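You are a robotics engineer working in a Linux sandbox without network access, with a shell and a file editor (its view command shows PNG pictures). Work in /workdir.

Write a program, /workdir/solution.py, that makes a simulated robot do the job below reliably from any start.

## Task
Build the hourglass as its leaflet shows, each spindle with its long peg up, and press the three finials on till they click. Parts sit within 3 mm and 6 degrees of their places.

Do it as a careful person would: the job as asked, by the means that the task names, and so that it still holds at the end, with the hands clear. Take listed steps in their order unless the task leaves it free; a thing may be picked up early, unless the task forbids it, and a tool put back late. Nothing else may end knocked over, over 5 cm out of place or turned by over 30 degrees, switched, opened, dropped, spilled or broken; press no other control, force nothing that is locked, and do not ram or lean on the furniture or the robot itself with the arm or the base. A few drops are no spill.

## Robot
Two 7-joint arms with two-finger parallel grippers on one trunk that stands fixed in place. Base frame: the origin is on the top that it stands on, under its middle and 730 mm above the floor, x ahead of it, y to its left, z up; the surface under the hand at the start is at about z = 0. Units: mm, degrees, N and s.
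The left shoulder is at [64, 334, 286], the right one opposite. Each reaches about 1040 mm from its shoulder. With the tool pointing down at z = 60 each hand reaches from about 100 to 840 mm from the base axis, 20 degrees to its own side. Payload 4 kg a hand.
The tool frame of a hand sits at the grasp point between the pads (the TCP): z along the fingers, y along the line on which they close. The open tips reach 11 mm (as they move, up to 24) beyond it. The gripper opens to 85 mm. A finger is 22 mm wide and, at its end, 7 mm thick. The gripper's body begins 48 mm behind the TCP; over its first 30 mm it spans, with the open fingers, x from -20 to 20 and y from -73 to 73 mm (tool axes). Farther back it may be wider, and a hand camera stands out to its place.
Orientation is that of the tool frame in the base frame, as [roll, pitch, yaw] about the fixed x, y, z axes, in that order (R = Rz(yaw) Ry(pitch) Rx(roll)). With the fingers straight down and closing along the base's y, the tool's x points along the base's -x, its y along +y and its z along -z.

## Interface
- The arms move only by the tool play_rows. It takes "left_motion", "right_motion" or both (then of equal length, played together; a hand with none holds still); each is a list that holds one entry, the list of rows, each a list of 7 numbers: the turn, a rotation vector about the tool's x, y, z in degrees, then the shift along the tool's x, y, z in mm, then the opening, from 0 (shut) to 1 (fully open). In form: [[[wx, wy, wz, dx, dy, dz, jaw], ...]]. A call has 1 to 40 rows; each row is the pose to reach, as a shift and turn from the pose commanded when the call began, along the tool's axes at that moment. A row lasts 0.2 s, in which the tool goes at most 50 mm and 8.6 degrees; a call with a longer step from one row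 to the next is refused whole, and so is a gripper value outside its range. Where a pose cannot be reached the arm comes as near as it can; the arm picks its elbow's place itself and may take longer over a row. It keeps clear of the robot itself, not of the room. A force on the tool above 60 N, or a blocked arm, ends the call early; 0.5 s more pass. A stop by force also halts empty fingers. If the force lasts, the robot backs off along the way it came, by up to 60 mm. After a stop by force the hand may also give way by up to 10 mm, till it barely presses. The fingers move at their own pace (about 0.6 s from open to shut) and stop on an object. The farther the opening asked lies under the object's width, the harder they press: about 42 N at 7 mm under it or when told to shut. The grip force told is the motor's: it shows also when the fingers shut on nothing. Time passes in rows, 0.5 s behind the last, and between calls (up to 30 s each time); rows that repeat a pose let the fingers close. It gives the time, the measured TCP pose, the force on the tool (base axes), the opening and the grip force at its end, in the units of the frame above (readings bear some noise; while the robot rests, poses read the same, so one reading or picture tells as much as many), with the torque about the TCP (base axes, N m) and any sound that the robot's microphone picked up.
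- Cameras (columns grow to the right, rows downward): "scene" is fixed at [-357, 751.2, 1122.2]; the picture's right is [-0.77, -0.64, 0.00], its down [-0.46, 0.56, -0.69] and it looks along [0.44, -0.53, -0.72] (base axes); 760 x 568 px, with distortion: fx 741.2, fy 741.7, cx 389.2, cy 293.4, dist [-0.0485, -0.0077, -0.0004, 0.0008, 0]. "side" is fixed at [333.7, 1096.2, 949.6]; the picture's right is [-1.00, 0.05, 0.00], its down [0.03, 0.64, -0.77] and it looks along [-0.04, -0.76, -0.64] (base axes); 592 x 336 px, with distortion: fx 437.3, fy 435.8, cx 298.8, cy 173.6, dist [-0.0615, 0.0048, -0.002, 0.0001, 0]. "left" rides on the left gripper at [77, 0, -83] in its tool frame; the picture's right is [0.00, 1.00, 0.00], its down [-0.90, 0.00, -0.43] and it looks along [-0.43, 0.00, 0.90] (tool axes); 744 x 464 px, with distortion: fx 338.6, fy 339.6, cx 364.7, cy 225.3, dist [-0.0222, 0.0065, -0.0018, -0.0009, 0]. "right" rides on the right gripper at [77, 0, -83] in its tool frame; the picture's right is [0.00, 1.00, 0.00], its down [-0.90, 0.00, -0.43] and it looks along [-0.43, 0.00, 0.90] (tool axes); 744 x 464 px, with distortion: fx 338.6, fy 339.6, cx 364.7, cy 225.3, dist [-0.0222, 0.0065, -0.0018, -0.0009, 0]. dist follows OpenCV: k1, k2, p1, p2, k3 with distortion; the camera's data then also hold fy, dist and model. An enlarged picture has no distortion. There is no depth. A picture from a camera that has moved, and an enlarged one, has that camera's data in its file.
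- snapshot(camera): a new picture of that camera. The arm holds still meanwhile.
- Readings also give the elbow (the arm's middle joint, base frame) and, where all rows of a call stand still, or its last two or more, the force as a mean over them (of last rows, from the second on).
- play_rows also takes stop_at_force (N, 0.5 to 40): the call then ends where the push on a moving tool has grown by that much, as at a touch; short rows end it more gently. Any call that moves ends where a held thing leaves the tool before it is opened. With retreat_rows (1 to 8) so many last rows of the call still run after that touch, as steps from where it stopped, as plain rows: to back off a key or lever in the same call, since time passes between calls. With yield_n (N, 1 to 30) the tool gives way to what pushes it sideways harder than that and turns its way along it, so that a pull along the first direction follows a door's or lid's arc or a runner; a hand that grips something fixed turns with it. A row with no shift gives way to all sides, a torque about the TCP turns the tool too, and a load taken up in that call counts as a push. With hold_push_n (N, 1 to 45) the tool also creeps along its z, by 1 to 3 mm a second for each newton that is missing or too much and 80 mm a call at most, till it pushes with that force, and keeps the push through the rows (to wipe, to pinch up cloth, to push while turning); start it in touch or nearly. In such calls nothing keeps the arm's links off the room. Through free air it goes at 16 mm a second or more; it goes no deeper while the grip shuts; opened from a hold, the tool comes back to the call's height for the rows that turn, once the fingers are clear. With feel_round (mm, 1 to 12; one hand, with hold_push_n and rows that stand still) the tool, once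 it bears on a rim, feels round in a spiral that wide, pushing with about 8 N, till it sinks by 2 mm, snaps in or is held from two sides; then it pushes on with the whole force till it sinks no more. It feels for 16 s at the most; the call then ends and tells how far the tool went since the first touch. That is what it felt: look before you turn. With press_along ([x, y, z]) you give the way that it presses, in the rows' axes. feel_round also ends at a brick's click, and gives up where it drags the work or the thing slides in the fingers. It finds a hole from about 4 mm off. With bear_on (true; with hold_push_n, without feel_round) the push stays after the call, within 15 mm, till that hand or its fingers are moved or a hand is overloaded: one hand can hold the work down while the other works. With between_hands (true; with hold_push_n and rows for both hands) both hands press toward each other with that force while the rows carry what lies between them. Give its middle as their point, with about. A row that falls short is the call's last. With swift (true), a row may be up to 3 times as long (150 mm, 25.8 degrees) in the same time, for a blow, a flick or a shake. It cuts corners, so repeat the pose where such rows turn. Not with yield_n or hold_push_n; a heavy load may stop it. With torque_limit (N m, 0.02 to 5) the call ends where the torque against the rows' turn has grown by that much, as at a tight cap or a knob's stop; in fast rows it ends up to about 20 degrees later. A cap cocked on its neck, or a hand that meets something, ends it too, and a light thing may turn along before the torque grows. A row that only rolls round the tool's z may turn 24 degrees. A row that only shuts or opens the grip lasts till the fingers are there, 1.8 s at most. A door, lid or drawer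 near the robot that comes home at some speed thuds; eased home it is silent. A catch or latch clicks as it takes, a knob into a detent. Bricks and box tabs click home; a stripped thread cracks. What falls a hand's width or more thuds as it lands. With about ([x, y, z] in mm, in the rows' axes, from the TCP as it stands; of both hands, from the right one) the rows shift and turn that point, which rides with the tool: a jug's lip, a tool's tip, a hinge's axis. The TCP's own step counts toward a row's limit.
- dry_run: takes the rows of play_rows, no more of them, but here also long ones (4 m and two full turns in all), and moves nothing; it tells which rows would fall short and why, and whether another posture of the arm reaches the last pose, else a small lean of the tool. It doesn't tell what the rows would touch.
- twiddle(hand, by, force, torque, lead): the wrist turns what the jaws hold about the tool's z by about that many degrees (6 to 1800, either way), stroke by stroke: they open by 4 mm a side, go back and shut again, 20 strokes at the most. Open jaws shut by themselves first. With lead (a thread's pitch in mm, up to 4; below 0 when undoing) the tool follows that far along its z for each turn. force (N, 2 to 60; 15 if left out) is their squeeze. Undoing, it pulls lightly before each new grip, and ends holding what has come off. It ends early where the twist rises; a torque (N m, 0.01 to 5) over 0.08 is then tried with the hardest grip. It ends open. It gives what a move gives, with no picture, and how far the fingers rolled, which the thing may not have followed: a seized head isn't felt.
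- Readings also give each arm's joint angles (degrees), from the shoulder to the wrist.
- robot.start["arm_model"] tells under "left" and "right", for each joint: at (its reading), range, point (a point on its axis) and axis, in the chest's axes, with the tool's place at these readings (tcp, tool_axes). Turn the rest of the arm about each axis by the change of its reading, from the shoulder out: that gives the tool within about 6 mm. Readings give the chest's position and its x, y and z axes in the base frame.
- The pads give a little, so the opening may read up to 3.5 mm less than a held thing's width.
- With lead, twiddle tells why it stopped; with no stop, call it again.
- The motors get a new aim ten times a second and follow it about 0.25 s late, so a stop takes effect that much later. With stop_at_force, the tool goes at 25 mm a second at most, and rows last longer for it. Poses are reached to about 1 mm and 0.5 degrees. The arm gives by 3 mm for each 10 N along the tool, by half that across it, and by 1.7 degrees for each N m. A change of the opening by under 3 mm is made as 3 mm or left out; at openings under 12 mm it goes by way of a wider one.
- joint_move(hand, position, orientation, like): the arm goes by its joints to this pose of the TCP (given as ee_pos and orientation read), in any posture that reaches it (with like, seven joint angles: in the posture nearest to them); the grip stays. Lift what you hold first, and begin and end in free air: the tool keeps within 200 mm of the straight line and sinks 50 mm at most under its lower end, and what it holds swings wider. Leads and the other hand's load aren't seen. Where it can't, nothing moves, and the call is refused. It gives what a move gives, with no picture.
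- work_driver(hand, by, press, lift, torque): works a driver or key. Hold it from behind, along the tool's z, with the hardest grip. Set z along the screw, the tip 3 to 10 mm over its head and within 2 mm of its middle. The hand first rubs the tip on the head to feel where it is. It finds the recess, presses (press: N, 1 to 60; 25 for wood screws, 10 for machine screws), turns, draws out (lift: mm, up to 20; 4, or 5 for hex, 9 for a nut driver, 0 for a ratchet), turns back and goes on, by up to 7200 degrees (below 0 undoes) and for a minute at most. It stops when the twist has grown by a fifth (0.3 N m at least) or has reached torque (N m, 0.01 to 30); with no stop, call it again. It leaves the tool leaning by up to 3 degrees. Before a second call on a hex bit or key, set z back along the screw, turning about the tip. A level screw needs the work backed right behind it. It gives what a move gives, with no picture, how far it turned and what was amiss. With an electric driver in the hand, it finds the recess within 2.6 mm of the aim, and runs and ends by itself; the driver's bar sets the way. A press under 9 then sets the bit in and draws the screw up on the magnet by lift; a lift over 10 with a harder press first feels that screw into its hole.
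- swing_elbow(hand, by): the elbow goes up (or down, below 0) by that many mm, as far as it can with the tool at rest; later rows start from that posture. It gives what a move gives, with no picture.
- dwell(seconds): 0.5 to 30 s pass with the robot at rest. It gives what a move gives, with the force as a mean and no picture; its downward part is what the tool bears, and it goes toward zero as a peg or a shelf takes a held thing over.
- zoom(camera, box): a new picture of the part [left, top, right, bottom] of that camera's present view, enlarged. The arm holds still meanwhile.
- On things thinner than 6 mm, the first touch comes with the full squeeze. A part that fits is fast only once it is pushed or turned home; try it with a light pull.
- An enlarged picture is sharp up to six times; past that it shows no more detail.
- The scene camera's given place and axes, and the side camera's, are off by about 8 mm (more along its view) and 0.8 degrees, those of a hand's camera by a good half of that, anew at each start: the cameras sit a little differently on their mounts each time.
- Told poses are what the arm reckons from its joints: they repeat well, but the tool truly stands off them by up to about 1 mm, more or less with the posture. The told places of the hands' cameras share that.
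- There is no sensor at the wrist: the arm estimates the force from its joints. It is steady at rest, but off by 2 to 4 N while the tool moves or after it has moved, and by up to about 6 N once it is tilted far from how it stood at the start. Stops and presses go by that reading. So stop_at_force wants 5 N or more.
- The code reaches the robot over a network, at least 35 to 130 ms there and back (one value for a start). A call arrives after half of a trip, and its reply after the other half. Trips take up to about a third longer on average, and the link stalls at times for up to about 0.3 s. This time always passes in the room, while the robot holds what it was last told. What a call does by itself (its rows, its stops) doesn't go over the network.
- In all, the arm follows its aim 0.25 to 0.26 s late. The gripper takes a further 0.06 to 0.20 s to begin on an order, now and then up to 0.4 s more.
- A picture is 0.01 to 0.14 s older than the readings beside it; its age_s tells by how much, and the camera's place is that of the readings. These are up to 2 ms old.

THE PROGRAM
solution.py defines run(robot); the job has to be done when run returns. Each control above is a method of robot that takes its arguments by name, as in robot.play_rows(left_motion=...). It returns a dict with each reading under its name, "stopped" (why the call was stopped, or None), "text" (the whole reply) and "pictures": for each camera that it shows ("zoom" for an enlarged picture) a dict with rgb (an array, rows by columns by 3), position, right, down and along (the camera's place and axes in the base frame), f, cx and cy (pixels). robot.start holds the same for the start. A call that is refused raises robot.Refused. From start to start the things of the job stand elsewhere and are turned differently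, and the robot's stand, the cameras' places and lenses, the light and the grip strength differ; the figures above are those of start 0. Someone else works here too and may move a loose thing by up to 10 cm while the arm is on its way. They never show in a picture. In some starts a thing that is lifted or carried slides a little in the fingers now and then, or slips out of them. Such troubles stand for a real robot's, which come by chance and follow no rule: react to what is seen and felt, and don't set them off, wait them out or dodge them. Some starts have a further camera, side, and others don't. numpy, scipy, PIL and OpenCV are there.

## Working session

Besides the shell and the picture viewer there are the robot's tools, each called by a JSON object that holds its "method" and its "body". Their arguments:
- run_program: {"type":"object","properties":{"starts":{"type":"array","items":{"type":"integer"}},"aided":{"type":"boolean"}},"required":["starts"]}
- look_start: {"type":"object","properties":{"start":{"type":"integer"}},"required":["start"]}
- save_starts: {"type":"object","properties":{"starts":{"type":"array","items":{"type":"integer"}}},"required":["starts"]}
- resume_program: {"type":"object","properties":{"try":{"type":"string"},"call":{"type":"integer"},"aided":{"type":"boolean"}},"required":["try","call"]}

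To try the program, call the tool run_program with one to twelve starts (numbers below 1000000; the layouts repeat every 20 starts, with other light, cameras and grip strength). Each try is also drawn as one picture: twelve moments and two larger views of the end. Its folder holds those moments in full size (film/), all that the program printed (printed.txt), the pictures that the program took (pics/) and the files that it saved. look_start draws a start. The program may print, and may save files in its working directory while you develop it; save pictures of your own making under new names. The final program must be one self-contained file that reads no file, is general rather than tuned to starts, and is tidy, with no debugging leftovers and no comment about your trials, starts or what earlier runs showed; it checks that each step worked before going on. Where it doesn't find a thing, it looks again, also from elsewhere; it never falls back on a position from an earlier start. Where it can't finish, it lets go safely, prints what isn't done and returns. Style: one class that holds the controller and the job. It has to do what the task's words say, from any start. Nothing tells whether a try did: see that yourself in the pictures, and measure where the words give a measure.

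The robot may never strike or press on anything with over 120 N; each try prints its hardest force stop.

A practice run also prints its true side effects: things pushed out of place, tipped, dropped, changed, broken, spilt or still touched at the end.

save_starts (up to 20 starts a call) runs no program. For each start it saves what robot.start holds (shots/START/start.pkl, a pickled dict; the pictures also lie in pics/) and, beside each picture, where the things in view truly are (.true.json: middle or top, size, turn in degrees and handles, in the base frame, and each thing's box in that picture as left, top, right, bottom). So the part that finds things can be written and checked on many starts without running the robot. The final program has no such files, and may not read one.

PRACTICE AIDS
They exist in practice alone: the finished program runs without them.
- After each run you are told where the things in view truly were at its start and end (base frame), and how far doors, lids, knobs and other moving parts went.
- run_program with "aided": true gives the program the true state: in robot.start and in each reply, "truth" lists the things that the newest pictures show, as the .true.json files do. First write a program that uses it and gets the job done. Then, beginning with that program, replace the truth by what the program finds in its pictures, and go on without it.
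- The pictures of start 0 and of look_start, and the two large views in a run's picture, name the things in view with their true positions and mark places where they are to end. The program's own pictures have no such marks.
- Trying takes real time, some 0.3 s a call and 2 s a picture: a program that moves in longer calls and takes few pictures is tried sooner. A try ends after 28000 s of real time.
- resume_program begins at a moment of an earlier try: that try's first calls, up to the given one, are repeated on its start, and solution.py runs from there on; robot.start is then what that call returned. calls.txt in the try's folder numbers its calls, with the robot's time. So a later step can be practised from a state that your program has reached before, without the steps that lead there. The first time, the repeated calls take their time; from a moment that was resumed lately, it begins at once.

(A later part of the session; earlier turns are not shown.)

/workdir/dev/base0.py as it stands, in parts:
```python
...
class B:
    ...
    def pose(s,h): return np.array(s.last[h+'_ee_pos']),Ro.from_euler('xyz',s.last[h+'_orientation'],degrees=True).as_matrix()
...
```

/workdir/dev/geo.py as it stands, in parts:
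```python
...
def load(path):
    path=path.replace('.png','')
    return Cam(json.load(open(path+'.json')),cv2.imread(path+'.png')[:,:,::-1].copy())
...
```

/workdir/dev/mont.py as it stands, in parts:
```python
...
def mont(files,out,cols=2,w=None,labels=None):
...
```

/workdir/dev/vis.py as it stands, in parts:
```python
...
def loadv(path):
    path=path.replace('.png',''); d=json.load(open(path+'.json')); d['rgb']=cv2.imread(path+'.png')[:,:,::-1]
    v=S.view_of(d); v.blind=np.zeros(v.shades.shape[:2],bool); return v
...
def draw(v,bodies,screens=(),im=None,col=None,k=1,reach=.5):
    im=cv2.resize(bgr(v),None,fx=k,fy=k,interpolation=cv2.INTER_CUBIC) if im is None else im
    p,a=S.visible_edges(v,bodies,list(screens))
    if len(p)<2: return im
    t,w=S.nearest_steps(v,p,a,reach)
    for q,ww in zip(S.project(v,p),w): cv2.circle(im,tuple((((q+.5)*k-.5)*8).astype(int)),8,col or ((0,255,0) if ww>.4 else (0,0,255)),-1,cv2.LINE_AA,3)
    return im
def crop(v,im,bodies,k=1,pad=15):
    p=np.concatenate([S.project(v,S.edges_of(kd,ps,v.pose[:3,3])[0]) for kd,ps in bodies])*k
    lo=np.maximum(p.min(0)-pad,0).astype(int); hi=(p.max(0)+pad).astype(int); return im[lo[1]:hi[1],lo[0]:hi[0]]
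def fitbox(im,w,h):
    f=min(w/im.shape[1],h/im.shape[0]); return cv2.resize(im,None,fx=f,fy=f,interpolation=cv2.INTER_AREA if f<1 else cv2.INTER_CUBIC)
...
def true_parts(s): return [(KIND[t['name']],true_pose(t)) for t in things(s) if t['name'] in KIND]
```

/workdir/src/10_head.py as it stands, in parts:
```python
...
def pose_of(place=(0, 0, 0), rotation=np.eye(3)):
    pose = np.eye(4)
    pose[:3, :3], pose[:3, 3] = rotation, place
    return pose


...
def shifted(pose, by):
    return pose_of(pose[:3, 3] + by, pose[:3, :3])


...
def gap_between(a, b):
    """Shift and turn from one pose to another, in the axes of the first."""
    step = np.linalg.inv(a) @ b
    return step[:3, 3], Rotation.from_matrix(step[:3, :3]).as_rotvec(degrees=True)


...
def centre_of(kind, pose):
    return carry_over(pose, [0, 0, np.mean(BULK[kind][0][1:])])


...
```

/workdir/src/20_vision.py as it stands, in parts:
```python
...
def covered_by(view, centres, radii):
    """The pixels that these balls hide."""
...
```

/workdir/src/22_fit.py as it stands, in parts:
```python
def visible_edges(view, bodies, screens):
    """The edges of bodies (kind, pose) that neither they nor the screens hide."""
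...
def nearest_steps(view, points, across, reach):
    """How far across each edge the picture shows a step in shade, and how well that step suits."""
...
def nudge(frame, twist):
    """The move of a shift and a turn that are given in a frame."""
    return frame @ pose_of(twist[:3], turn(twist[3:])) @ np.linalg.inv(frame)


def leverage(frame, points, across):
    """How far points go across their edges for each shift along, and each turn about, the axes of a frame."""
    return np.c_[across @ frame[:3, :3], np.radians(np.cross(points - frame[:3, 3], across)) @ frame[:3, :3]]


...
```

```bash
cd /workdir; cat dev/pf1.py dev/mont.py; python - <<'E'
import pickle,glob
for r in sorted(glob.glob('runs/010_*')):
    import sys; sys.path[:0]=['.','dev']
    m=pickle.load(open(r+'/meta.pkl','rb'))
    print(r,[(x['n'],x['tag'][6:],x['hand'][0]) for x in m if x['tag'].startswith('close')])
E
ls runs/010_start2/pics | head -80 | tr '\n' ' '
```

```text
from vis import *
CASES=[(9,'runs/002_start9/pics/006_zoom','foot'),(13,'runs/005_start13/pics/029_zoom','foot'),(9,'runs/002_start9/pics/007_zoom','top'),(13,'runs/005_start13/pics/028_zoom','top'),
(13,'runs/005_start13/pics/027_zoom','glass'),(9,'runs/002_start9/pics/008_zoom','glass'),(13,'runs/005_start13/pics/030_zoom','seat'),(9,'runs/002_start9/pics/010_zoom','finial'),(0,'runs/003_start0/pics/005_zoom','spindle'),(0,'runs/003_start0/pics/007_zoom','spindle')]
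def prep():
    out=[]
    for s,f,k in CASES:
        v=loadv(f); c=[(np.linalg.norm(S.project(v,p[:3,3])-[372,231]),p) for kk,p in true_parts(s) if kk==k]; p=min(c,key=lambda x:x[0])[1]
        if s==9:
            w=cv2.GaussianBlur(v.shades[...,0],(0,0),2); w=w-np.median(w); m=(w<-.2) if k=='glass' else w>.25
            n,lab,st,ce=cv2.connectedComponentsWithStats(m.astype(np.uint8)); j=1+st[1:,4].argmax(); z={'glass':28,'finial':12}.get(k,10)
            p=S.pose_of(S.on_level(v,ce[j],z)*[1,1,0],p[:3,:3])
        for r in(5,2):
            m,_,sh=S.fit_edges([v],[(k,p)],p,[5,5,5,.6,.6,3],reach=r); p=m@p
        out.append((v,k,p,sh))
    return out
if __name__=='__main__':
    R=prep(); print([round(r[3],2) for r in R])
    mont([fitbox(crop(v,draw(v,[(k,p)],k=2),[(k,p)],2),630,420) for v,k,p,sh in R],'v/a.png',3)
import sys,cv2,numpy as np
def mont(files,out,cols=2,w=None,labels=None):
    ims=[cv2.imread(f) if isinstance(f,str) else f for f in files]
    if w: ims=[cv2.resize(i,(w,int(i.shape[0]*w/i.shape[1])),interpolation=cv2.INTER_AREA if w<i.shape[1] else cv2.INTER_CUBIC) for i in ims]
    H=max(i.shape[0] for i in ims);W=max(i.shape[1] for i in ims)
    rows=(len(ims)+cols-1)//cols
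    o=np.zeros((rows*H,cols*W,3),np.uint8)
    for k,i in enumerate(ims):
        r,c=divmod(k,cols); o[r*H:r*H+i.shape[0],c*W:c*W+i.shape[1]]=i
        lab=labels[k] if labels else (files[k][-28:] if isinstance(files[k],str) else str(k))
        cv2.putText(o,lab,(c*W+4,r*H+14),0,0.45,(0,255,255),1,cv2.LINE_AA)
    cv2.imwrite(out,o)
if __name__=='__main__':
    mont(sys.argv[4:],sys.argv[1],int(sys.argv[2]),int(sys.argv[3]) or None)
runs/010_start10 [(58, 'foot 5', 'r'), (61, 'foot 28', 'r'), (64, 'foot 28', 'r'), (67, 'foot 52', 'r'), (70, 'foot 68', 'r'), (73, 'top 5', 'r'), (76, 'top 28', 'r'), (79, 'top 28', 'r'), (82, 'top 52', 'r'), (85, 'top 68', 'r'), (88, 'seat 5', 'r'), (91, 'seat 28', 'r'), (95, 'seat 28', 'r'), (99, 'seat 52', 'r'), (102, 'seat 68', 'r'), (106, 'glass 5', 'r'), (109, 'glass 28', 'r'), (112, 'glass 28', 'r'), (115, 'glass 52', 'r'), (118, 'glass 68', 'r'), (121, 'finial 5', 'r'), (124, 'finial 28', 'r'), (127, 'finial 28', 'r'), (130, 'finial 52', 'r'), (133, 'finial 68', 'r'), (139, 'spindle 5', 'l'), (142, 'spindle 28', 'l'), (145, 'spindle 28', 'l'), (148, 'spindle 52', 'l'), (151, 'spindle 68', 'l')]
runs/010_start12 [(58, 'foot 5', 'r'), (61, 'foot 28', 'r'), (64, 'foot 28', 'r'), (67, 'foot 52', 'r'), (70, 'foot 68', 'r'), (74, 'top 5', 'r'), (77, 'top 28', 'r'), (80, 'top 28', 'r'), (83, 'top 52', 'r'), (88, 'top 68', 'r'), (92, 'seat 5', 'r'), (95, 'seat 28', 'r'), (98, 'seat 28', 'r'), (101, 'seat 52', 'r'), (104, 'seat 68', 'r'), (108, 'glass 5', 'r'), (111, 'glass 28', 'r'), (114, 'glass 28', 'r'), (117, 'glass 52', 'r'), (120, 'glass 68', 'r'), (124, 'finial 5', 'r'), (127, 'finial 28', 'r'), (130, 'finial 28', 'r'), (133, 'finial 52', 'r'), (136, 'finial 68', 'r'), (139, 'spindle 5', 'r'), (143, 'spindle 28', 'r'), (146, 'spindle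 28', 'r'), (149, 'spindle 52', 'r'), (153, 'spindle 68', 'r')]
runs/010_start16 [(60, 'foot 5', 'r'), (63, 'foot 28', 'r'), (66, 'foot 28', 'r'), (69, 'foot 52', 'r'), (72, 'foot 68', 'r'), (75, 'top 5', 'r'), (78, 'top 28', 'r'), (81, 'top 28', 'r'), (84, 'top 52', 'r'), (87, 'top 68', 'r'), (90, 'seat 5', 'r'), (93, 'seat 28', 'r'), (96, 'seat 28', 'r'), (100, 'seat 52', 'r'), (103, 'seat 68', 'r'), (107, 'glass 5', 'r'), (110, 'glass 28', 'r'), (113, 'glass 28', 'r'), (116, 'glass 52', 'r'), (119, 'glass 68', 'r'), (123, 'finial 5', 'r'), (126, 'finial 28', 'r'), (129, 'finial 28', 'r'), (132, 'finial 52', 'r'), (135, 'finial 68', 'r'), (138, 'spindle 5', 'l'), (141, 'spindle 28', 'l'), (144, 'spindle 28', 'l'), (149, 'spindle 68', 'l')]
runs/010_start2 [(50, 'foot 5', 'l'), (53, 'foot 28', 'l'), (56, 'foot 28', 'l'), (59, 'foot 52', 'l'), (62, 'foot 68', 'l'), (65, 'top 5', 'r'), (68, 'top 28', 'r'), (71, 'top 28', 'r'), (74, 'top 52', 'r'), (77, 'top 68', 'r'), (82, 'seat 5', 'r'), (85, 'seat 28', 'r'), (88, 'seat 28', 'r'), (91, 'seat 52', 'r'), (94, 'seat 68', 'r'), (97, 'glass 5', 'r'), (100, 'glass 28', 'r'), (103, 'glass 28', 'r'), (106, 'glass 52', 'r'), (109, 'glass 68', 'r'), (112, 'finial 5', 'l'), (115, 'finial 28', 'l'), (118, 'finial 28', 'l'), (121, 'finial 52', 'l'), (124, 'finial 68', 'l'), (127, 'spindle 5', 'l'), (130, 'spindle 28', 'l'), (133, 'spindle 28', 'l'), (136, 'spindle 52', 'l'), (139, 'spindle 68', 'l')]
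runs/010_start9 [(50, 'foot 5', 'r'), (53, 'foot 28', 'r'), (56, 'foot 28', 'r'), (59, 'foot 52', 'r'), (62, 'foot 68', 'r'), (65, 'top 5', 'r'), (68, 'top 28', 'r'), (71, 'top 28', 'r'), (74, 'top 52', 'r'), (77, 'top 68', 'r'), (80, 'seat 5', 'r'), (83, 'seat 28', 'r'), (86, 'seat 28', 'r'), (89, 'seat 52', 'r'), (92, 'seat 68', 'r'), (96, 'glass 5', 'r'), (100, 'glass 52', 'r'), (103, 'glass 68', 'r'), (106, 'finial 5', 'r'), (109, 'finial 28', 'r'), (112, 'finial 28', 'r'), (115, 'finial 52', 'r'), (119, 'finial 68', 'r'), (122, 'spindle 5', 'r'), (125, 'spindle 28', 'r'), (128, 'spindle 28', 'r'), (131, 'spindle 52', 'r'), (134, 'spindle 68', 'r')]
000_left.json 000_left.png 000_right.json 000_right.png 000_scene.json 000_scene.png 000_side.json 000_side.png 008_left.json 008_left.png 010_left.json 010_left.png 012_left.json 012_left.png 016_right.json 016_right.png 018_right.json 018_right.png 020_right.json 020_right.png 024_right.json 024_right.png 026_right.json 026_right.png 028_right.json 028_right.png 032_right.json 032_right.png 034_right.json 034_right.png 036_right.json 036_right.png 041_right.json 041_right.png 044_right.json 044_right.png 046_right.json 046_right.png 050_left.json 050_left.png 052_left.json 052_left.png 054_left.json 054_left.png 058_zoom.json 058_zoom.png 062_zoom.json 062_zoom.png 065_zoom.json 065_zoom.png 069_zoom.json 069_zoom.png 073_zoom.json 073_zoom.png 077_zoom.json 077_zoom.png 080_zoom.json 080_zoom.png 084_zoom.json 084_zoom.png 087_zoom.json 087_zoom.png 091_zoom.json 091_zoom.png 097_zoom.json 097_zoom.png 100_zoom.json 100_zoom.png 104_zoom.json 104_zoom.png 107_zoom.json 107_zoom.png 111_zoom.json 111_zoom.png 115_zoom.json 115_zoom.png 118_zoom.json 118_zoom.png 122_zoom.json 122_zoom.png 
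```

```bash
cd /workdir; cat >> dev/vis.py <<'E'
import glob,os
def load_run(r,pred=lambda m:True):
    meta=pickle.load(open(r+'/meta.pkl','rb'))
    fs=[f for f in sorted(glob.glob(r+'/pics/*.png'),key=lambda f:int(os.path.basename(f).split('_')[0])) if not os.path.basename(f).startswith('000')]
    assert len(fs)==len(meta),(len(fs),len(meta))
    out=[]
    for m,f in zip(meta,fs):
        if pred(m):
            v=loadv(f); v.told=v.pose; v.pose=m['pose']; v.fingers=m['fingers']; v.balls=m['balls']; v.blind=S.covered_by(v,*v.balls); v.m=m; v.file=f; out.append(v)
    return out
E
head -30 runs/010_start2/calls.txt | cut -c1-150; python - <<'E'
import sys; sys.path[:0]=['.','dev']
from vis import *
V=load_run('runs/010_start2')
for v in V[::4]:
    s,t=S.gap_between(v.pose,v.told); print(v.m['n'],v.file[-14:],v.m['tag'],s,t, v.lens[0,0])
E
```

```text
1 1.2 s play_rows
2 2.4 s play_rows
3 3.6 s play_rows
4 4.4 s play_rows
5 15.7 s joint_move
6 16.7 s play_rows
7 16.7 s snapshot
8 18.1 s play_rows
9 18.1 s snapshot
10 19.4 s play_rows
11 19.5 s snapshot
12 31.0 s joint_move
13 31.9 s play_rows
14 32.0 s snapshot
15 33.2 s play_rows
16 33.3 s snapshot
17 34.6 s play_rows
18 34.6 s snapshot
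19 43.6 s joint_move
20 44.6 s play_rows
21 44.7 s snapshot
22 46.0 s play_rows
23 46.1 s snapshot
24 47.3 s play_rows
25 47.4 s snapshot
26 54.0 s joint_move
27 55.0 s play_rows
28 55.0 s snapshot
29 56.3 s play_rows
30 56.4 s snapshot
7 s/008_left.png survey [-0.58  1.03  0.54] [ 0.04  0.03 -0.01] 338.6
16 /018_right.png survey [ 0.15  0.07 -0.03] [ 0.03 -0.08 -0.08] 338.6
25 /028_right.png survey [-0.07 -0.03  0.08] [ 0.01 -0.03 -0.03] 338.6
36 /041_right.png survey [ 0.54 -1.09 -0.58] [-0.04  0.    0.02] 338.6
45 s/052_left.png survey [-1.35  0.91  0.12] [-0.01  0.01  0.04] 338.6
56 s/065_zoom.png close foot 28 [-0.24  0.63  0.23] [ 0.05 -0.03  0.05] 851.4
68 s/080_zoom.png close top 28 [ 0.15 -0.99 -0.79] [-0.    0.07 -0.04] 603.5
82 s/097_zoom.png close seat 5 [ 0.84 -0.04 -0.25] [ 0.03  0.04 -0.  ] 1336.3
94 s/111_zoom.png close seat 68 [-0.58 -0.6  -0.69] [ 0.07  0.03 -0.04] 1683.3
106 s/125_zoom.png close glass 52 [-0.39 -0.61 -0.5 ] [ 0.01 -0.02 -0.09] 744.6
118 s/138_zoom.png close finial 28 [-0.43  0.61  0.38] [0.01 0.03 0.07] 1681.7
130 s/152_zoom.png close spindle 28 [-0.85 -0.14 -0.49] [ 0.03  0.08 -0.  ] 726.4
```

```bash
cd /workdir; python - <<'E'
import sys; sys.path[:0]=['.','dev']
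from vis import *
V=load_run('runs/010_start2')
for v in V:
    if v.m['hand']=='right':
        M=np.linalg.inv(v.m['tool'])@v.told
        print(v.m['n'],v.m['tag'],'tool',v.m['tool'][:3,3],'mount',M[:3,3],'d base',v.told[:3,3]-v.pose[:3,3], S.gap_between(v.pose,v.told)[1])
print(open(V[5].file.replace('.png','.json')).read())
E
```

```text
14 survey tool [309.1 114.8 354.1] mount [ 76.47  -0.19 -82.74] d base [-0.17 -0.16 -0.04] [ 0.03 -0.01 -0.03]
16 survey tool [329.1  75.5 363.3] mount [ 76.19   0.02 -82.82] d base [-0.03  0.16  0.03] [ 0.03 -0.08 -0.08]
18 survey tool [361.3  97.5 386. ] mount [ 76.3   -0.28 -82.7 ] d base [ 0.03 -0.16 -0.04] [ 0.03 -0.02 -0.02]
21 survey tool [105.3 -38.6 368.9] mount [ 76.1   -0.11 -82.93] d base [0.13 0.13 0.13] [-0.04 -0.03 -0.05]
23 survey tool [127.7 -77.3 376.4] mount [ 76.09  -0.08 -82.81] d base [ 0.11  0.13 -0.  ] [ 0.05 -0.05 -0.07]
25 survey tool [164.7 -53.6 386. ] mount [ 76.24  -0.2  -82.68] d base [ 0.03 -0.07 -0.07] [ 0.01 -0.03 -0.03]
28 survey tool [151.7 177.7 385.4] mount [ 76.29  -0.11 -82.91] d base [-0.02 -0.01  0.15] [-0.05 -0.05 -0.08]
30 survey tool [174.1 139.6 378.6] mount [ 76.11  -0.22 -82.86] d base [ 0.18 -0.01  0.05] [-0.04 -0.01 -0.05]
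32 survey tool [212.9 160.2 390. ] mount [ 76.4   -0.19 -82.98] d base [-0.05 -0.13  0.23] [ 0.    0.02 -0.03]
36 survey tool [ 417.4 -555.1  483.3] mount [ 77.47   0.41 -82.82] d base [1.32 0.15 0.21] [-0.04  0.    0.02]
38 survey tool [ 394.9 -516.   480.4] mount [ 77.35   0.24 -83.15] d base [1.09 0.22 0.51] [-0.02 -0.05 -0.02]
40 survey tool [ 357.2 -536.3  496.2] mount [ 77.74  -0.01 -82.71] d base [1.35 0.65 0.11] [ 0.02  0.07 -0.07]
65 close top 5 tool [ 417.  -256.   194.5] mount [ 76.97   0.85 -82.49] d base [ 1.23  0.18 -0.18] [ 0.05 -0.03 -0.06]
68 close top 28 tool [ 433.7 -237.4  121.7] mount [ 77.48   0.02 -83.05] d base [1.21 0.42 0.04] [-0.    0.07 -0.04]
71 close top 28 tool [ 451.6 -219.   121.8] mount [ 76.48  -0.47 -82.95] d base [ 0.2  -0.4   0.06] [-0.03 -0.06 -0.07]
74 close top 52 tool [ 451.6 -326.   158.9] mount [ 76.42  -0.96 -82.9 ] d base [ 0.65 -0.46 -0.31] [ 0.02  0.07 -0.05]
77 close top 68 tool [ 365.5 -348.1  125.1] mount [ 76.2   -0.68 -82.71] d base [ 0.46 -0.26 -0.16] [ 0.05 -0.03 -0.06]
82 close seat 5 tool [328.6 -18.  110.8] mount [ 76.39   0.71 -82.97] d base [0.7  0.48 0.22] [ 0.03  0.04 -0.  ]
85 close seat 28 tool [320.6 -11.8 116. ] mount [ 77.21   0.47 -82.89] d base [ 1.03  0.48 -0.11] [-0.02  0.02 -0.06]
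88 close seat 28 tool [322.2  24.9 125. ] mount [ 76.61  -0.47 -82.92] d base [ 0.14 -0.5   0.02] [-0.01 -0.03 -0.06]
91 close seat 52 tool [335.6  -1.2 115.3] mount [ 76.72  -0.73 -83.12] d base [ 0.73 -0.39 -0.14] [ 0.07 -0.03 -0.07]
94 close seat 68 tool [379.8 -89.7 129.7] mount [ 77.09  -0.71 -83.13] d base [ 0.78 -0.53 -0.54] [ 0.07  0.03 -0.04]
97 close glass 5 tool [ 293.2 -202.   229. ] mount [ 76.56   0.89 -83.08] d base [0.8  0.68 0.39] [ 0.   -0.03 -0.1 ]
100 close glass 28 tool [ 310.3 -192.1  227.1] mount [ 77.09   0.73 -83.19] d base [1.26 0.18 0.04] [-0.02  0.02 -0.03]
103 close glass 28 tool [ 283.9 -183.7  235.7] mount [ 76.38  -0.62 -82.96] d base [ 0.38 -0.38  0.06] [ 0.05 -0.05 -0.03]
106 close glass 52 tool [ 321.  -222.3  210.5] mount [ 77.01  -0.52 -82.95] d base [ 0.51 -0.61 -0.37] [ 0.01 -0.02 -0.09]
109 close glass 68 tool [ 331.4 -254.8  180.2] mount [ 77.19  -0.67 -83.33] d base [ 0.84 -0.73 -0.5 ] [ 0.02 -0.1  -0.05]
{"position": [278.8, 71.6, 458.0], "right": [-0.4527, 0.8662, -0.2117], "down": [0.7005, 0.4923, 0.5168], "along": [0.5519, 0.0856, -0.8296], "f": 338.6, "cx": 364.7, "cy": 225.3, "fy": 339.6, "dist": [-0.0222, 0.0065, -0.0018, -0.0009, 0], "model": "radial", "age_s": 0.048}
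```

```bash
cd /workdir; cat > dev/ba.py <<'E'
"""bundle adjustment of close-ups: mounts, part poses, per-view offsets, optional profile vertices"""
from vis import *
RUNS=[2,10,12,16,9]
def load(which='pose'):
    G=[]
    for s in RUNS:
        V=load_run(f'runs/010_start{s}',lambda m:m['tag'].startswith('close')); tp=true_parts(s)
        groups={}
        for v in V:
            k,p=v.m['target']; c=min(tp,key=lambda t:np.linalg.norm(S.centre_of(*t)-S.centre_of(k,p)))
            if np.linalg.norm(S.centre_of(*c)-S.centre_of(k,p))>40: continue
            if which=='told': v.pose=v.told
            v.blind=None; v.base=v.pose.copy(); v.off=np.zeros(6); v.hand=v.m['hand']
            groups.setdefault(k,SimpleNamespace(kind=c[0],true=c[1],tw=np.zeros(6),views=[],screens=[t for t in tp if t is not c and np.linalg.norm(t[1][:3,3]-c[1][:3,3])<250])).views.append(v)
        G.append(SimpleNamespace(s=s,groups=list(groups.values()),mount={h:np.zeros(6) for h in S.HANDS}))
    return G
def cur(R,g,v):
    v.pose=S.shifted(v.base,v.off[:3])@S.nudge(np.eye(4),np.r_[0,0,0,v.off[3:]])@S.nudge(np.eye(4),R.mount[v.hand])
    fr=S.pose_of(S.centre_of(g.kind,g.true)); return fr,S.nudge(fr,g.tw)@g.true
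def step(R,reach,voff=.7,kinds=None):
    idx={}; n=0; sig=[]; val=[]
    def add(key,s,x):
        nonlocal n; idx[key]=slice(n,n+len(s)); n+=len(s); sig.extend(s); val.extend(x)
    for h in S.HANDS: add(h,[4,4,4,.6,.6,.6],R.mount[h])
    for g in R.groups:
        add(id(g),[.5,.5,.2,.05,.05,1],g.tw)
        for v in g.views: add(id(v),[voff]*3+[.05]*3,v.off)
    sig=np.array(sig); val=np.array(val); H=np.diag(1/sig**2); b=-val/sig**2; sh=[]
    for g in R.groups:
        for v in g.views:
            fr,p=cur(R,g,v); P,A=S.visible_edges(v,[(g.kind,p)],g.screens)
            if len(P)<15: v.share=0; continue
            t,w=S.nearest_steps(v,P,A,reach); v.share=w.mean(); J=np.zeros((len(P),n)); L=S.leverage(v.pose,P,A)
            J[:,idx[id(g)]]=S.leverage(fr,P,A); J[:,idx[v.hand]]=-L; J[:,idx[id(v)]]=np.c_[-A,-L[:,3:]]
            W=w/reach**2*.3; H+=J.T*W@J; b+=J.T@(W*t); sh.append(v.share)
    x=val+np.linalg.solve(H,b)
    for h in S.HANDS: R.mount[h]=x[idx[h]]
    for g in R.groups:
        g.tw=x[idx[id(g)]]
        for v in g.views: v.off=x[idx[id(v)]]
    return np.mean(sh)
if __name__=='__main__':
    G=load(sys.argv[1])
    for R in G:
        for r in(5,4,3,2,1.5,1,.7,.5,.5,.5): sh=step(R,r)
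        offs=np.array([v.off[:3] for g in R.groups for v in g.views])
        print(R.s,f'{sh:.3f}',R.mount,'view off rms',np.sqrt((offs**2).mean(0)),'within group',np.sqrt(np.mean([np.var([v.off[:3] for v in g.views],0) for g in R.groups],0)))
        print('   ',[(g.kind,g.tw[:3].round(1).tolist()) for g in R.groups])
    pickle.dump([(R.mount,[(g.tw,[v.off for v in g.views]) for g in R.groups]) for R in G],open(f'v/ba_{sys.argv[1]}.pkl','wb'))
E
export OMP_NUM_THREADS=1; (python dev/ba.py pose > v/pose.txt 2>&1 &  python dev/ba.py told > v/told.txt 2>&1; wait); cat v/pose.txt v/told.txt
```

```text
2 0.697 {'left': array([-2.29,  1.1 , -1.49, -0.32,  0.32,  0.01]), 'right': array([ 0.39,  0.59,  7.23,  0.01, -0.11, -0.02])} view off rms [0.35 0.57 0.8 ] within group [0.32 0.55 0.48]
    [('foot', [-0.1, -0.2, 0.4]), ('top', [-0.0, -0.1, 0.2]), ('seat', [0.6, -0.5, 0.1]), ('glass', [0.2, 0.0, -0.3]), ('finial', [-0.1, -0.6, 0.1]), ('spindle', [-0.5, 0.5, -0.4])]
10 0.726 {'left': array([-4.37, -2.26,  2.66, -0.08, -0.47, -0.15]), 'right': array([-1.92, -2.1 ,  4.57,  0.15, -0.07, -0.23])} view off rms [0.46 0.4  0.6 ] within group [0.43 0.34 0.45]
    [('foot', [0.2, 0.4, -0.2]), ('top', [0.2, 0.6, 0.2]), ('seat', [-0.4, 0.2, 0.1]), ('glass', [0.5, 0.7, -0.2]), ('finial', [0.0, 0.7, 0.2]), ('spindle', [-0.8, -0.4, -0.1])]
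12 0.695 {'left': array([0., 0., 0., 0., 0., 0.]), 'right': array([ 1.76,  0.03,  3.6 ,  0.24, -0.26, -0.57])} view off rms [0.51 0.49 0.76] within group [0.5  0.46 0.43]
    [('foot', [0.3, 0.2, -0.1]), ('top', [0.2, 0.5, 0.3]), ('seat', [-0.4, 0.6, 0.2]), ('glass', [0.3, 0.1, 0.0]), ('finial', [0.1, -0.5, 0.1]), ('spindle', [-0.2, -0.3, -0.5])]
16 0.658 {'left': array([-0.64, -0.88, -4.67,  0.02, -0.03, -0.1 ]), 'right': array([2.3 , 1.57, 9.96, 0.81, 0.18, 0.1 ])} view off rms [0.4  0.43 0.55] within group [0.35 0.4  0.33]
    [('top', [-0.0, 0.8, 0.2]), ('foot', [-0.7, 0.1, -0.2]), ('seat', [0.1, -0.3, 0.2]), ('glass', [0.1, -0.1, -0.1]), ('finial', [-0.1, 0.1, 0.2]), ('spindle', [-0.8, -0.0, -0.1])]
9 0.753 {'left': array([0., 0., 0., 0., 0., 0.]), 'right': array([ 0.64, -1.23,  9.05,  0.21,  0.13,  0.1 ])} view off rms [0.58 0.44 0.97] within group [0.54 0.39 0.44]
    [('foot', [-0.0, 0.2, -0.1]), ('top', [0.2, -0.2, 0.2]), ('seat', [1.0, -0.6, 0.2]), ('finial', [-0.3, 0.9, 0.2]), ('spindle', [0.6, 0.6, -0.7])]
2 0.697 {'left': array([-0.98,  1.04, -1.63, -0.34,  0.21, -0.01]), 'right': array([ 0.21,  1.04,  7.56, -0.02, -0.08,  0.03])} view off rms [0.45 0.63 0.81] within group [0.36 0.62 0.47]
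    [('foot', [-0.4, 0.0, 0.3]), ('top', [0.5, -0.1, 0.2]), ('seat', [1.1, -0.5, 0.1]), ('glass', [0.8, -0.0, -0.3]), ('finial', [-0.5, -0.2, 0.0]), ('spindle', [-0.5, 0.7, -0.4])]
10 0.725 {'left': array([-3.35, -2.16,  2.61, -0.01, -0.39, -0.06]), 'right': array([-2.59, -1.25,  5.22,  0.18,  0.02, -0.23])} view off rms [0.58 0.42 0.61] within group [0.48 0.38 0.46]
    [('foot', [0.8, 0.3, -0.3]), ('top', [0.7, 0.3, 0.1]), ('seat', [0.1, 0.2, 0.1]), ('glass', [1.1, 0.6, -0.2]), ('finial', [0.7, 0.7, 0.1]), ('spindle', [-1.1, 0.3, -0.1])]
12 0.696 {'left': array([0., 0., 0., 0., 0., 0.]), 'right': array([ 1.85, -0.48,  3.67,  0.28, -0.09, -0.55])} view off rms [0.46 0.52 0.74] within group [0.41 0.45 0.44]
    [('foot', [-0.3, 0.6, -0.0]), ('top', [-0.4, 1.0, 0.2]), ('seat', [-1.0, 0.9, 0.2]), ('glass', [-0.2, 0.6, 0.0]), ('finial', [-0.4, 0.0, 0.1]), ('spindle', [-0.7, 0.3, -0.5])]
16 0.659 {'left': array([-0.32, -0.53, -4.43,  0.23,  0.19, -0.25]), 'right': array([ 2.37,  2.37, 10.58,  0.86,  0.24,  0.05])} view off rms [0.43 0.42 0.53] within group [0.36 0.37 0.28]
    [('top', [0.3, 1.1, 0.2]), ('foot', [-0.5, 0.1, -0.2]), ('seat', [0.2, -0.2, 0.2]), ('glass', [0.2, 0.1, -0.1]), ('finial', [-0.0, 0.3, 0.2]), ('spindle', [-1.1, 0.4, -0.1])]
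9 0.753 {'left': array([0., 0., 0., 0., 0., 0.]), 'right': array([ 1.42, -1.  ,  9.14,  0.18,  0.11,  0.13])} view off rms [0.62 0.48 0.94] within group [0.57 0.37 0.42]
    [('foot', [0.2, 0.5, -0.1]), ('top', [0.3, 0.3, 0.2]), ('seat', [1.1, -0.1, 0.2]), ('finial', [-0.3, 1.3, 0.2]), ('spindle', [0.5, 1.0, -0.7])]
```

```bash
cd /workdir; for s in 0 1 2 3 4 5 9 16; do python -c "
import json;d=json.load(open('shots/$s/pics/000_right.json'));print($s,d['f'],d['fy'],d['cx'],d['cy'],d['dist'])"; done; cat > dev/ba2.py <<'E'
from ba import *
def restore(which='pose',f=None):
    G=load(which); st=pickle.load(open(f or f'v/ba_{which}.pkl','rb'))
    for R,(m,gs) in zip(G,st):
        R.mount=m
        for g,(tw,offs) in zip(R.groups,gs):
            g.tw=tw
            for v,o in zip(g.views,offs): v.off=o
    return G
def show(G,kind,tags,out='v/a.png',runs=(9,10),cols=2,w=760,h=470,plain=False):
    ims=[]
    for R in G:
        if R.s in runs:
            for g in R.groups:
                if g.kind==kind:
                    for v in g.views:
                        if v.m['tag'].split()[-1] in tags:
                            fr,p=cur(R,g,v); im=draw(v,[(kind,p)],g.screens,k=2) if not plain else cv2.resize(bgr(v),None,fx=2,fy=2,interpolation=cv2.INTER_CUBIC)
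                            ims.append(fitbox(crop(v,im,[(kind,p)],2),w,h))
    mont(ims,out,cols)
if __name__=='__main__':
    G=restore()
    show(G,'foot',('52','68'),'v/a.png'); show(G,'top',('52','68'),'v/b.png')
E
python dev/ba2.py
```

```text
0 338.6 339.6 364.7 225.3 [-0.0222, 0.0065, -0.0018, -0.0009, 0]
1 338.6 339.6 364.7 225.3 [-0.0222, 0.0065, -0.0018, -0.0009, 0]
2 338.6 339.6 364.7 225.3 [-0.0222, 0.0065, -0.0018, -0.0009, 0]
3 338.6 339.6 364.7 225.3 [-0.0222, 0.0065, -0.0018, -0.0009, 0]
4 338.6 339.6 364.7 225.3 [-0.0222, 0.0065, -0.0018, -0.0009, 0]
5 338.6 339.6 364.7 225.3 [-0.0222, 0.0065, -0.0018, -0.0009, 0]
9 338.6 339.6 364.7 225.3 [-0.0222, 0.0065, -0.0018, -0.0009, 0]
16 338.6 339.6 364.7 225.3 [-0.0222, 0.0065, -0.0018, -0.0009, 0]
```

View /workdir/v/a.png

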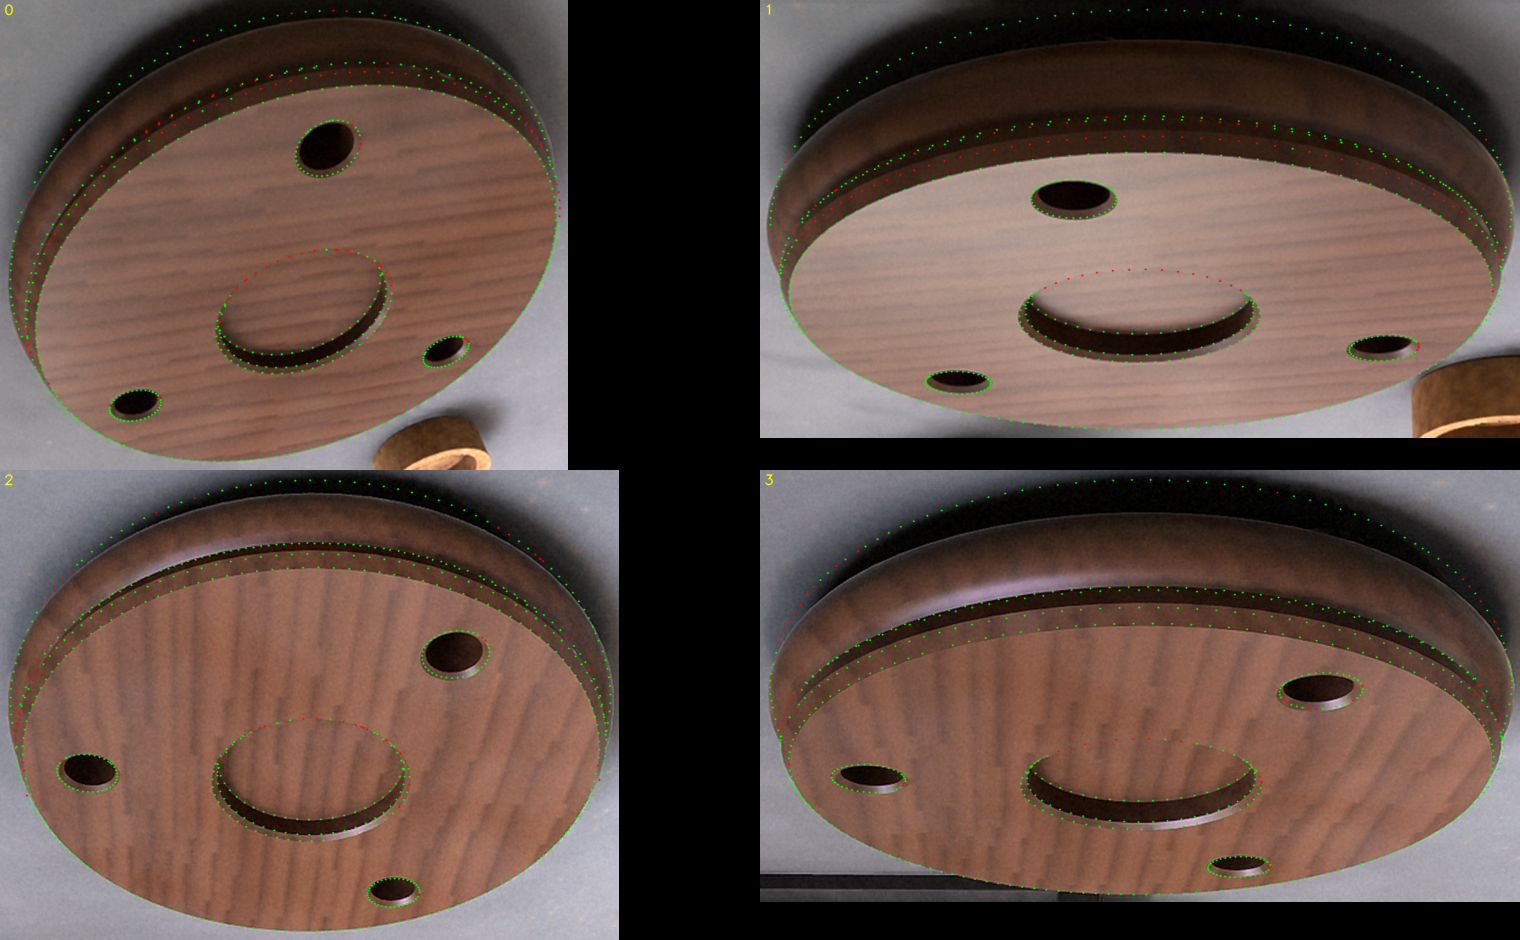

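View /workdir/v/b.png

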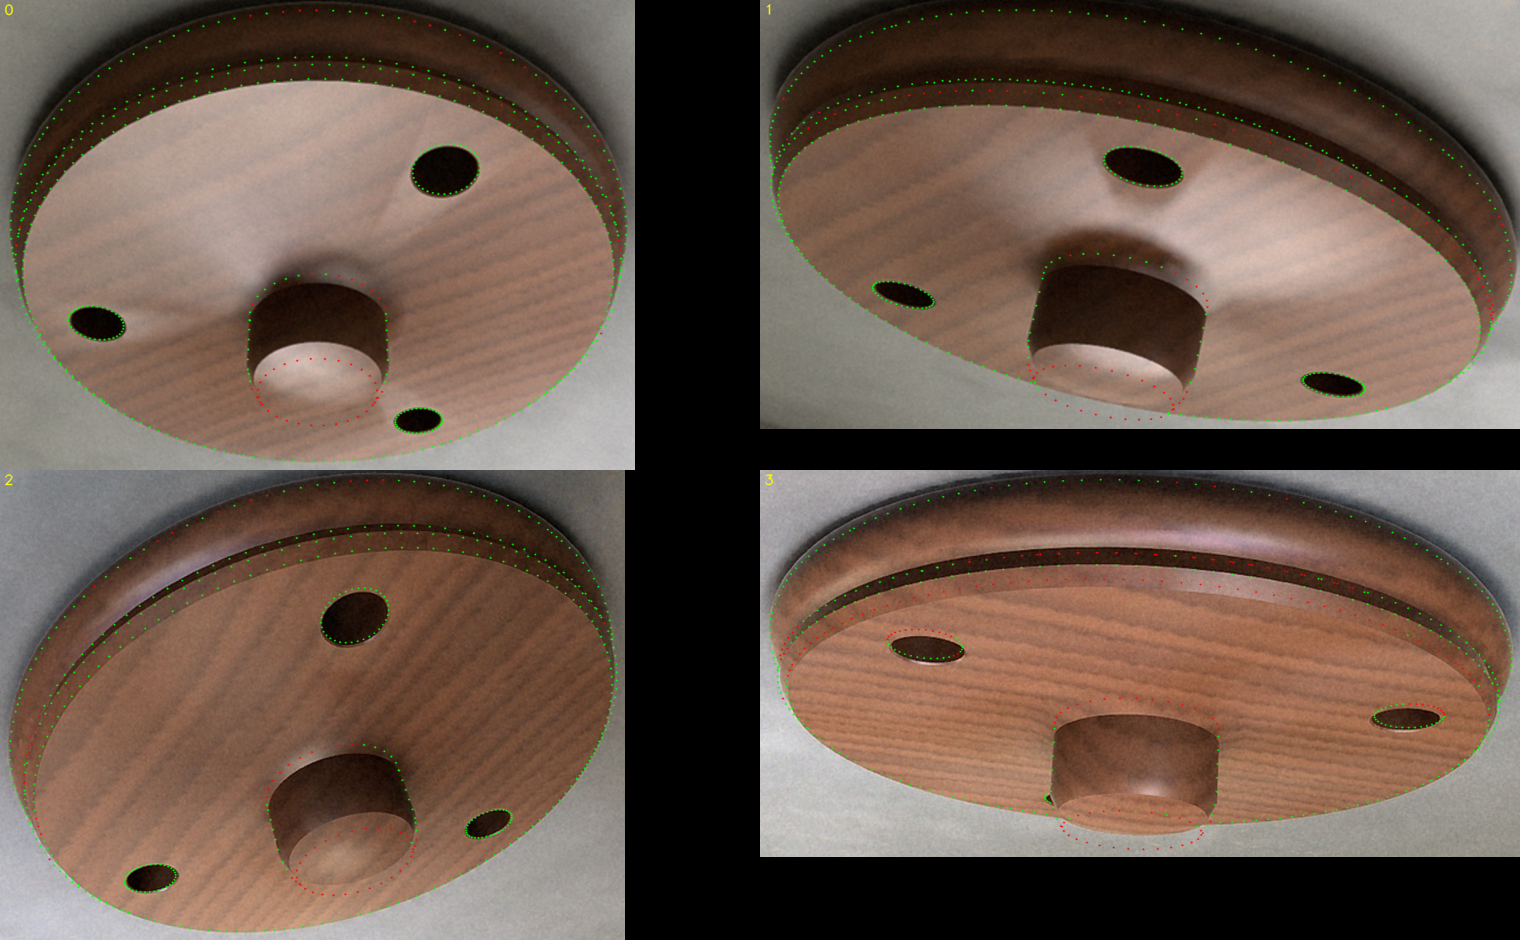

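```bash
cd /workdir; python - <<'E'
import sys; sys.path[:0]=['.','dev']
from ba2 import *
G=restore()
show(G,'seat',('28','52','68'),'v/a.png',cols=4,w=380,h=330); show(G,'finial',('28','52','68'),'v/b.png',cols=4,w=380,h=380)
show(G,'glass',('28','52','68'),'v/c.png',cols=4,w=380,h=470,runs=(10,12))
show(G,'spindle',('5',),'v/d.png',cols=2,w=900,h=600,runs=(9,10,12,2))
E
```

```text
(no output)
```

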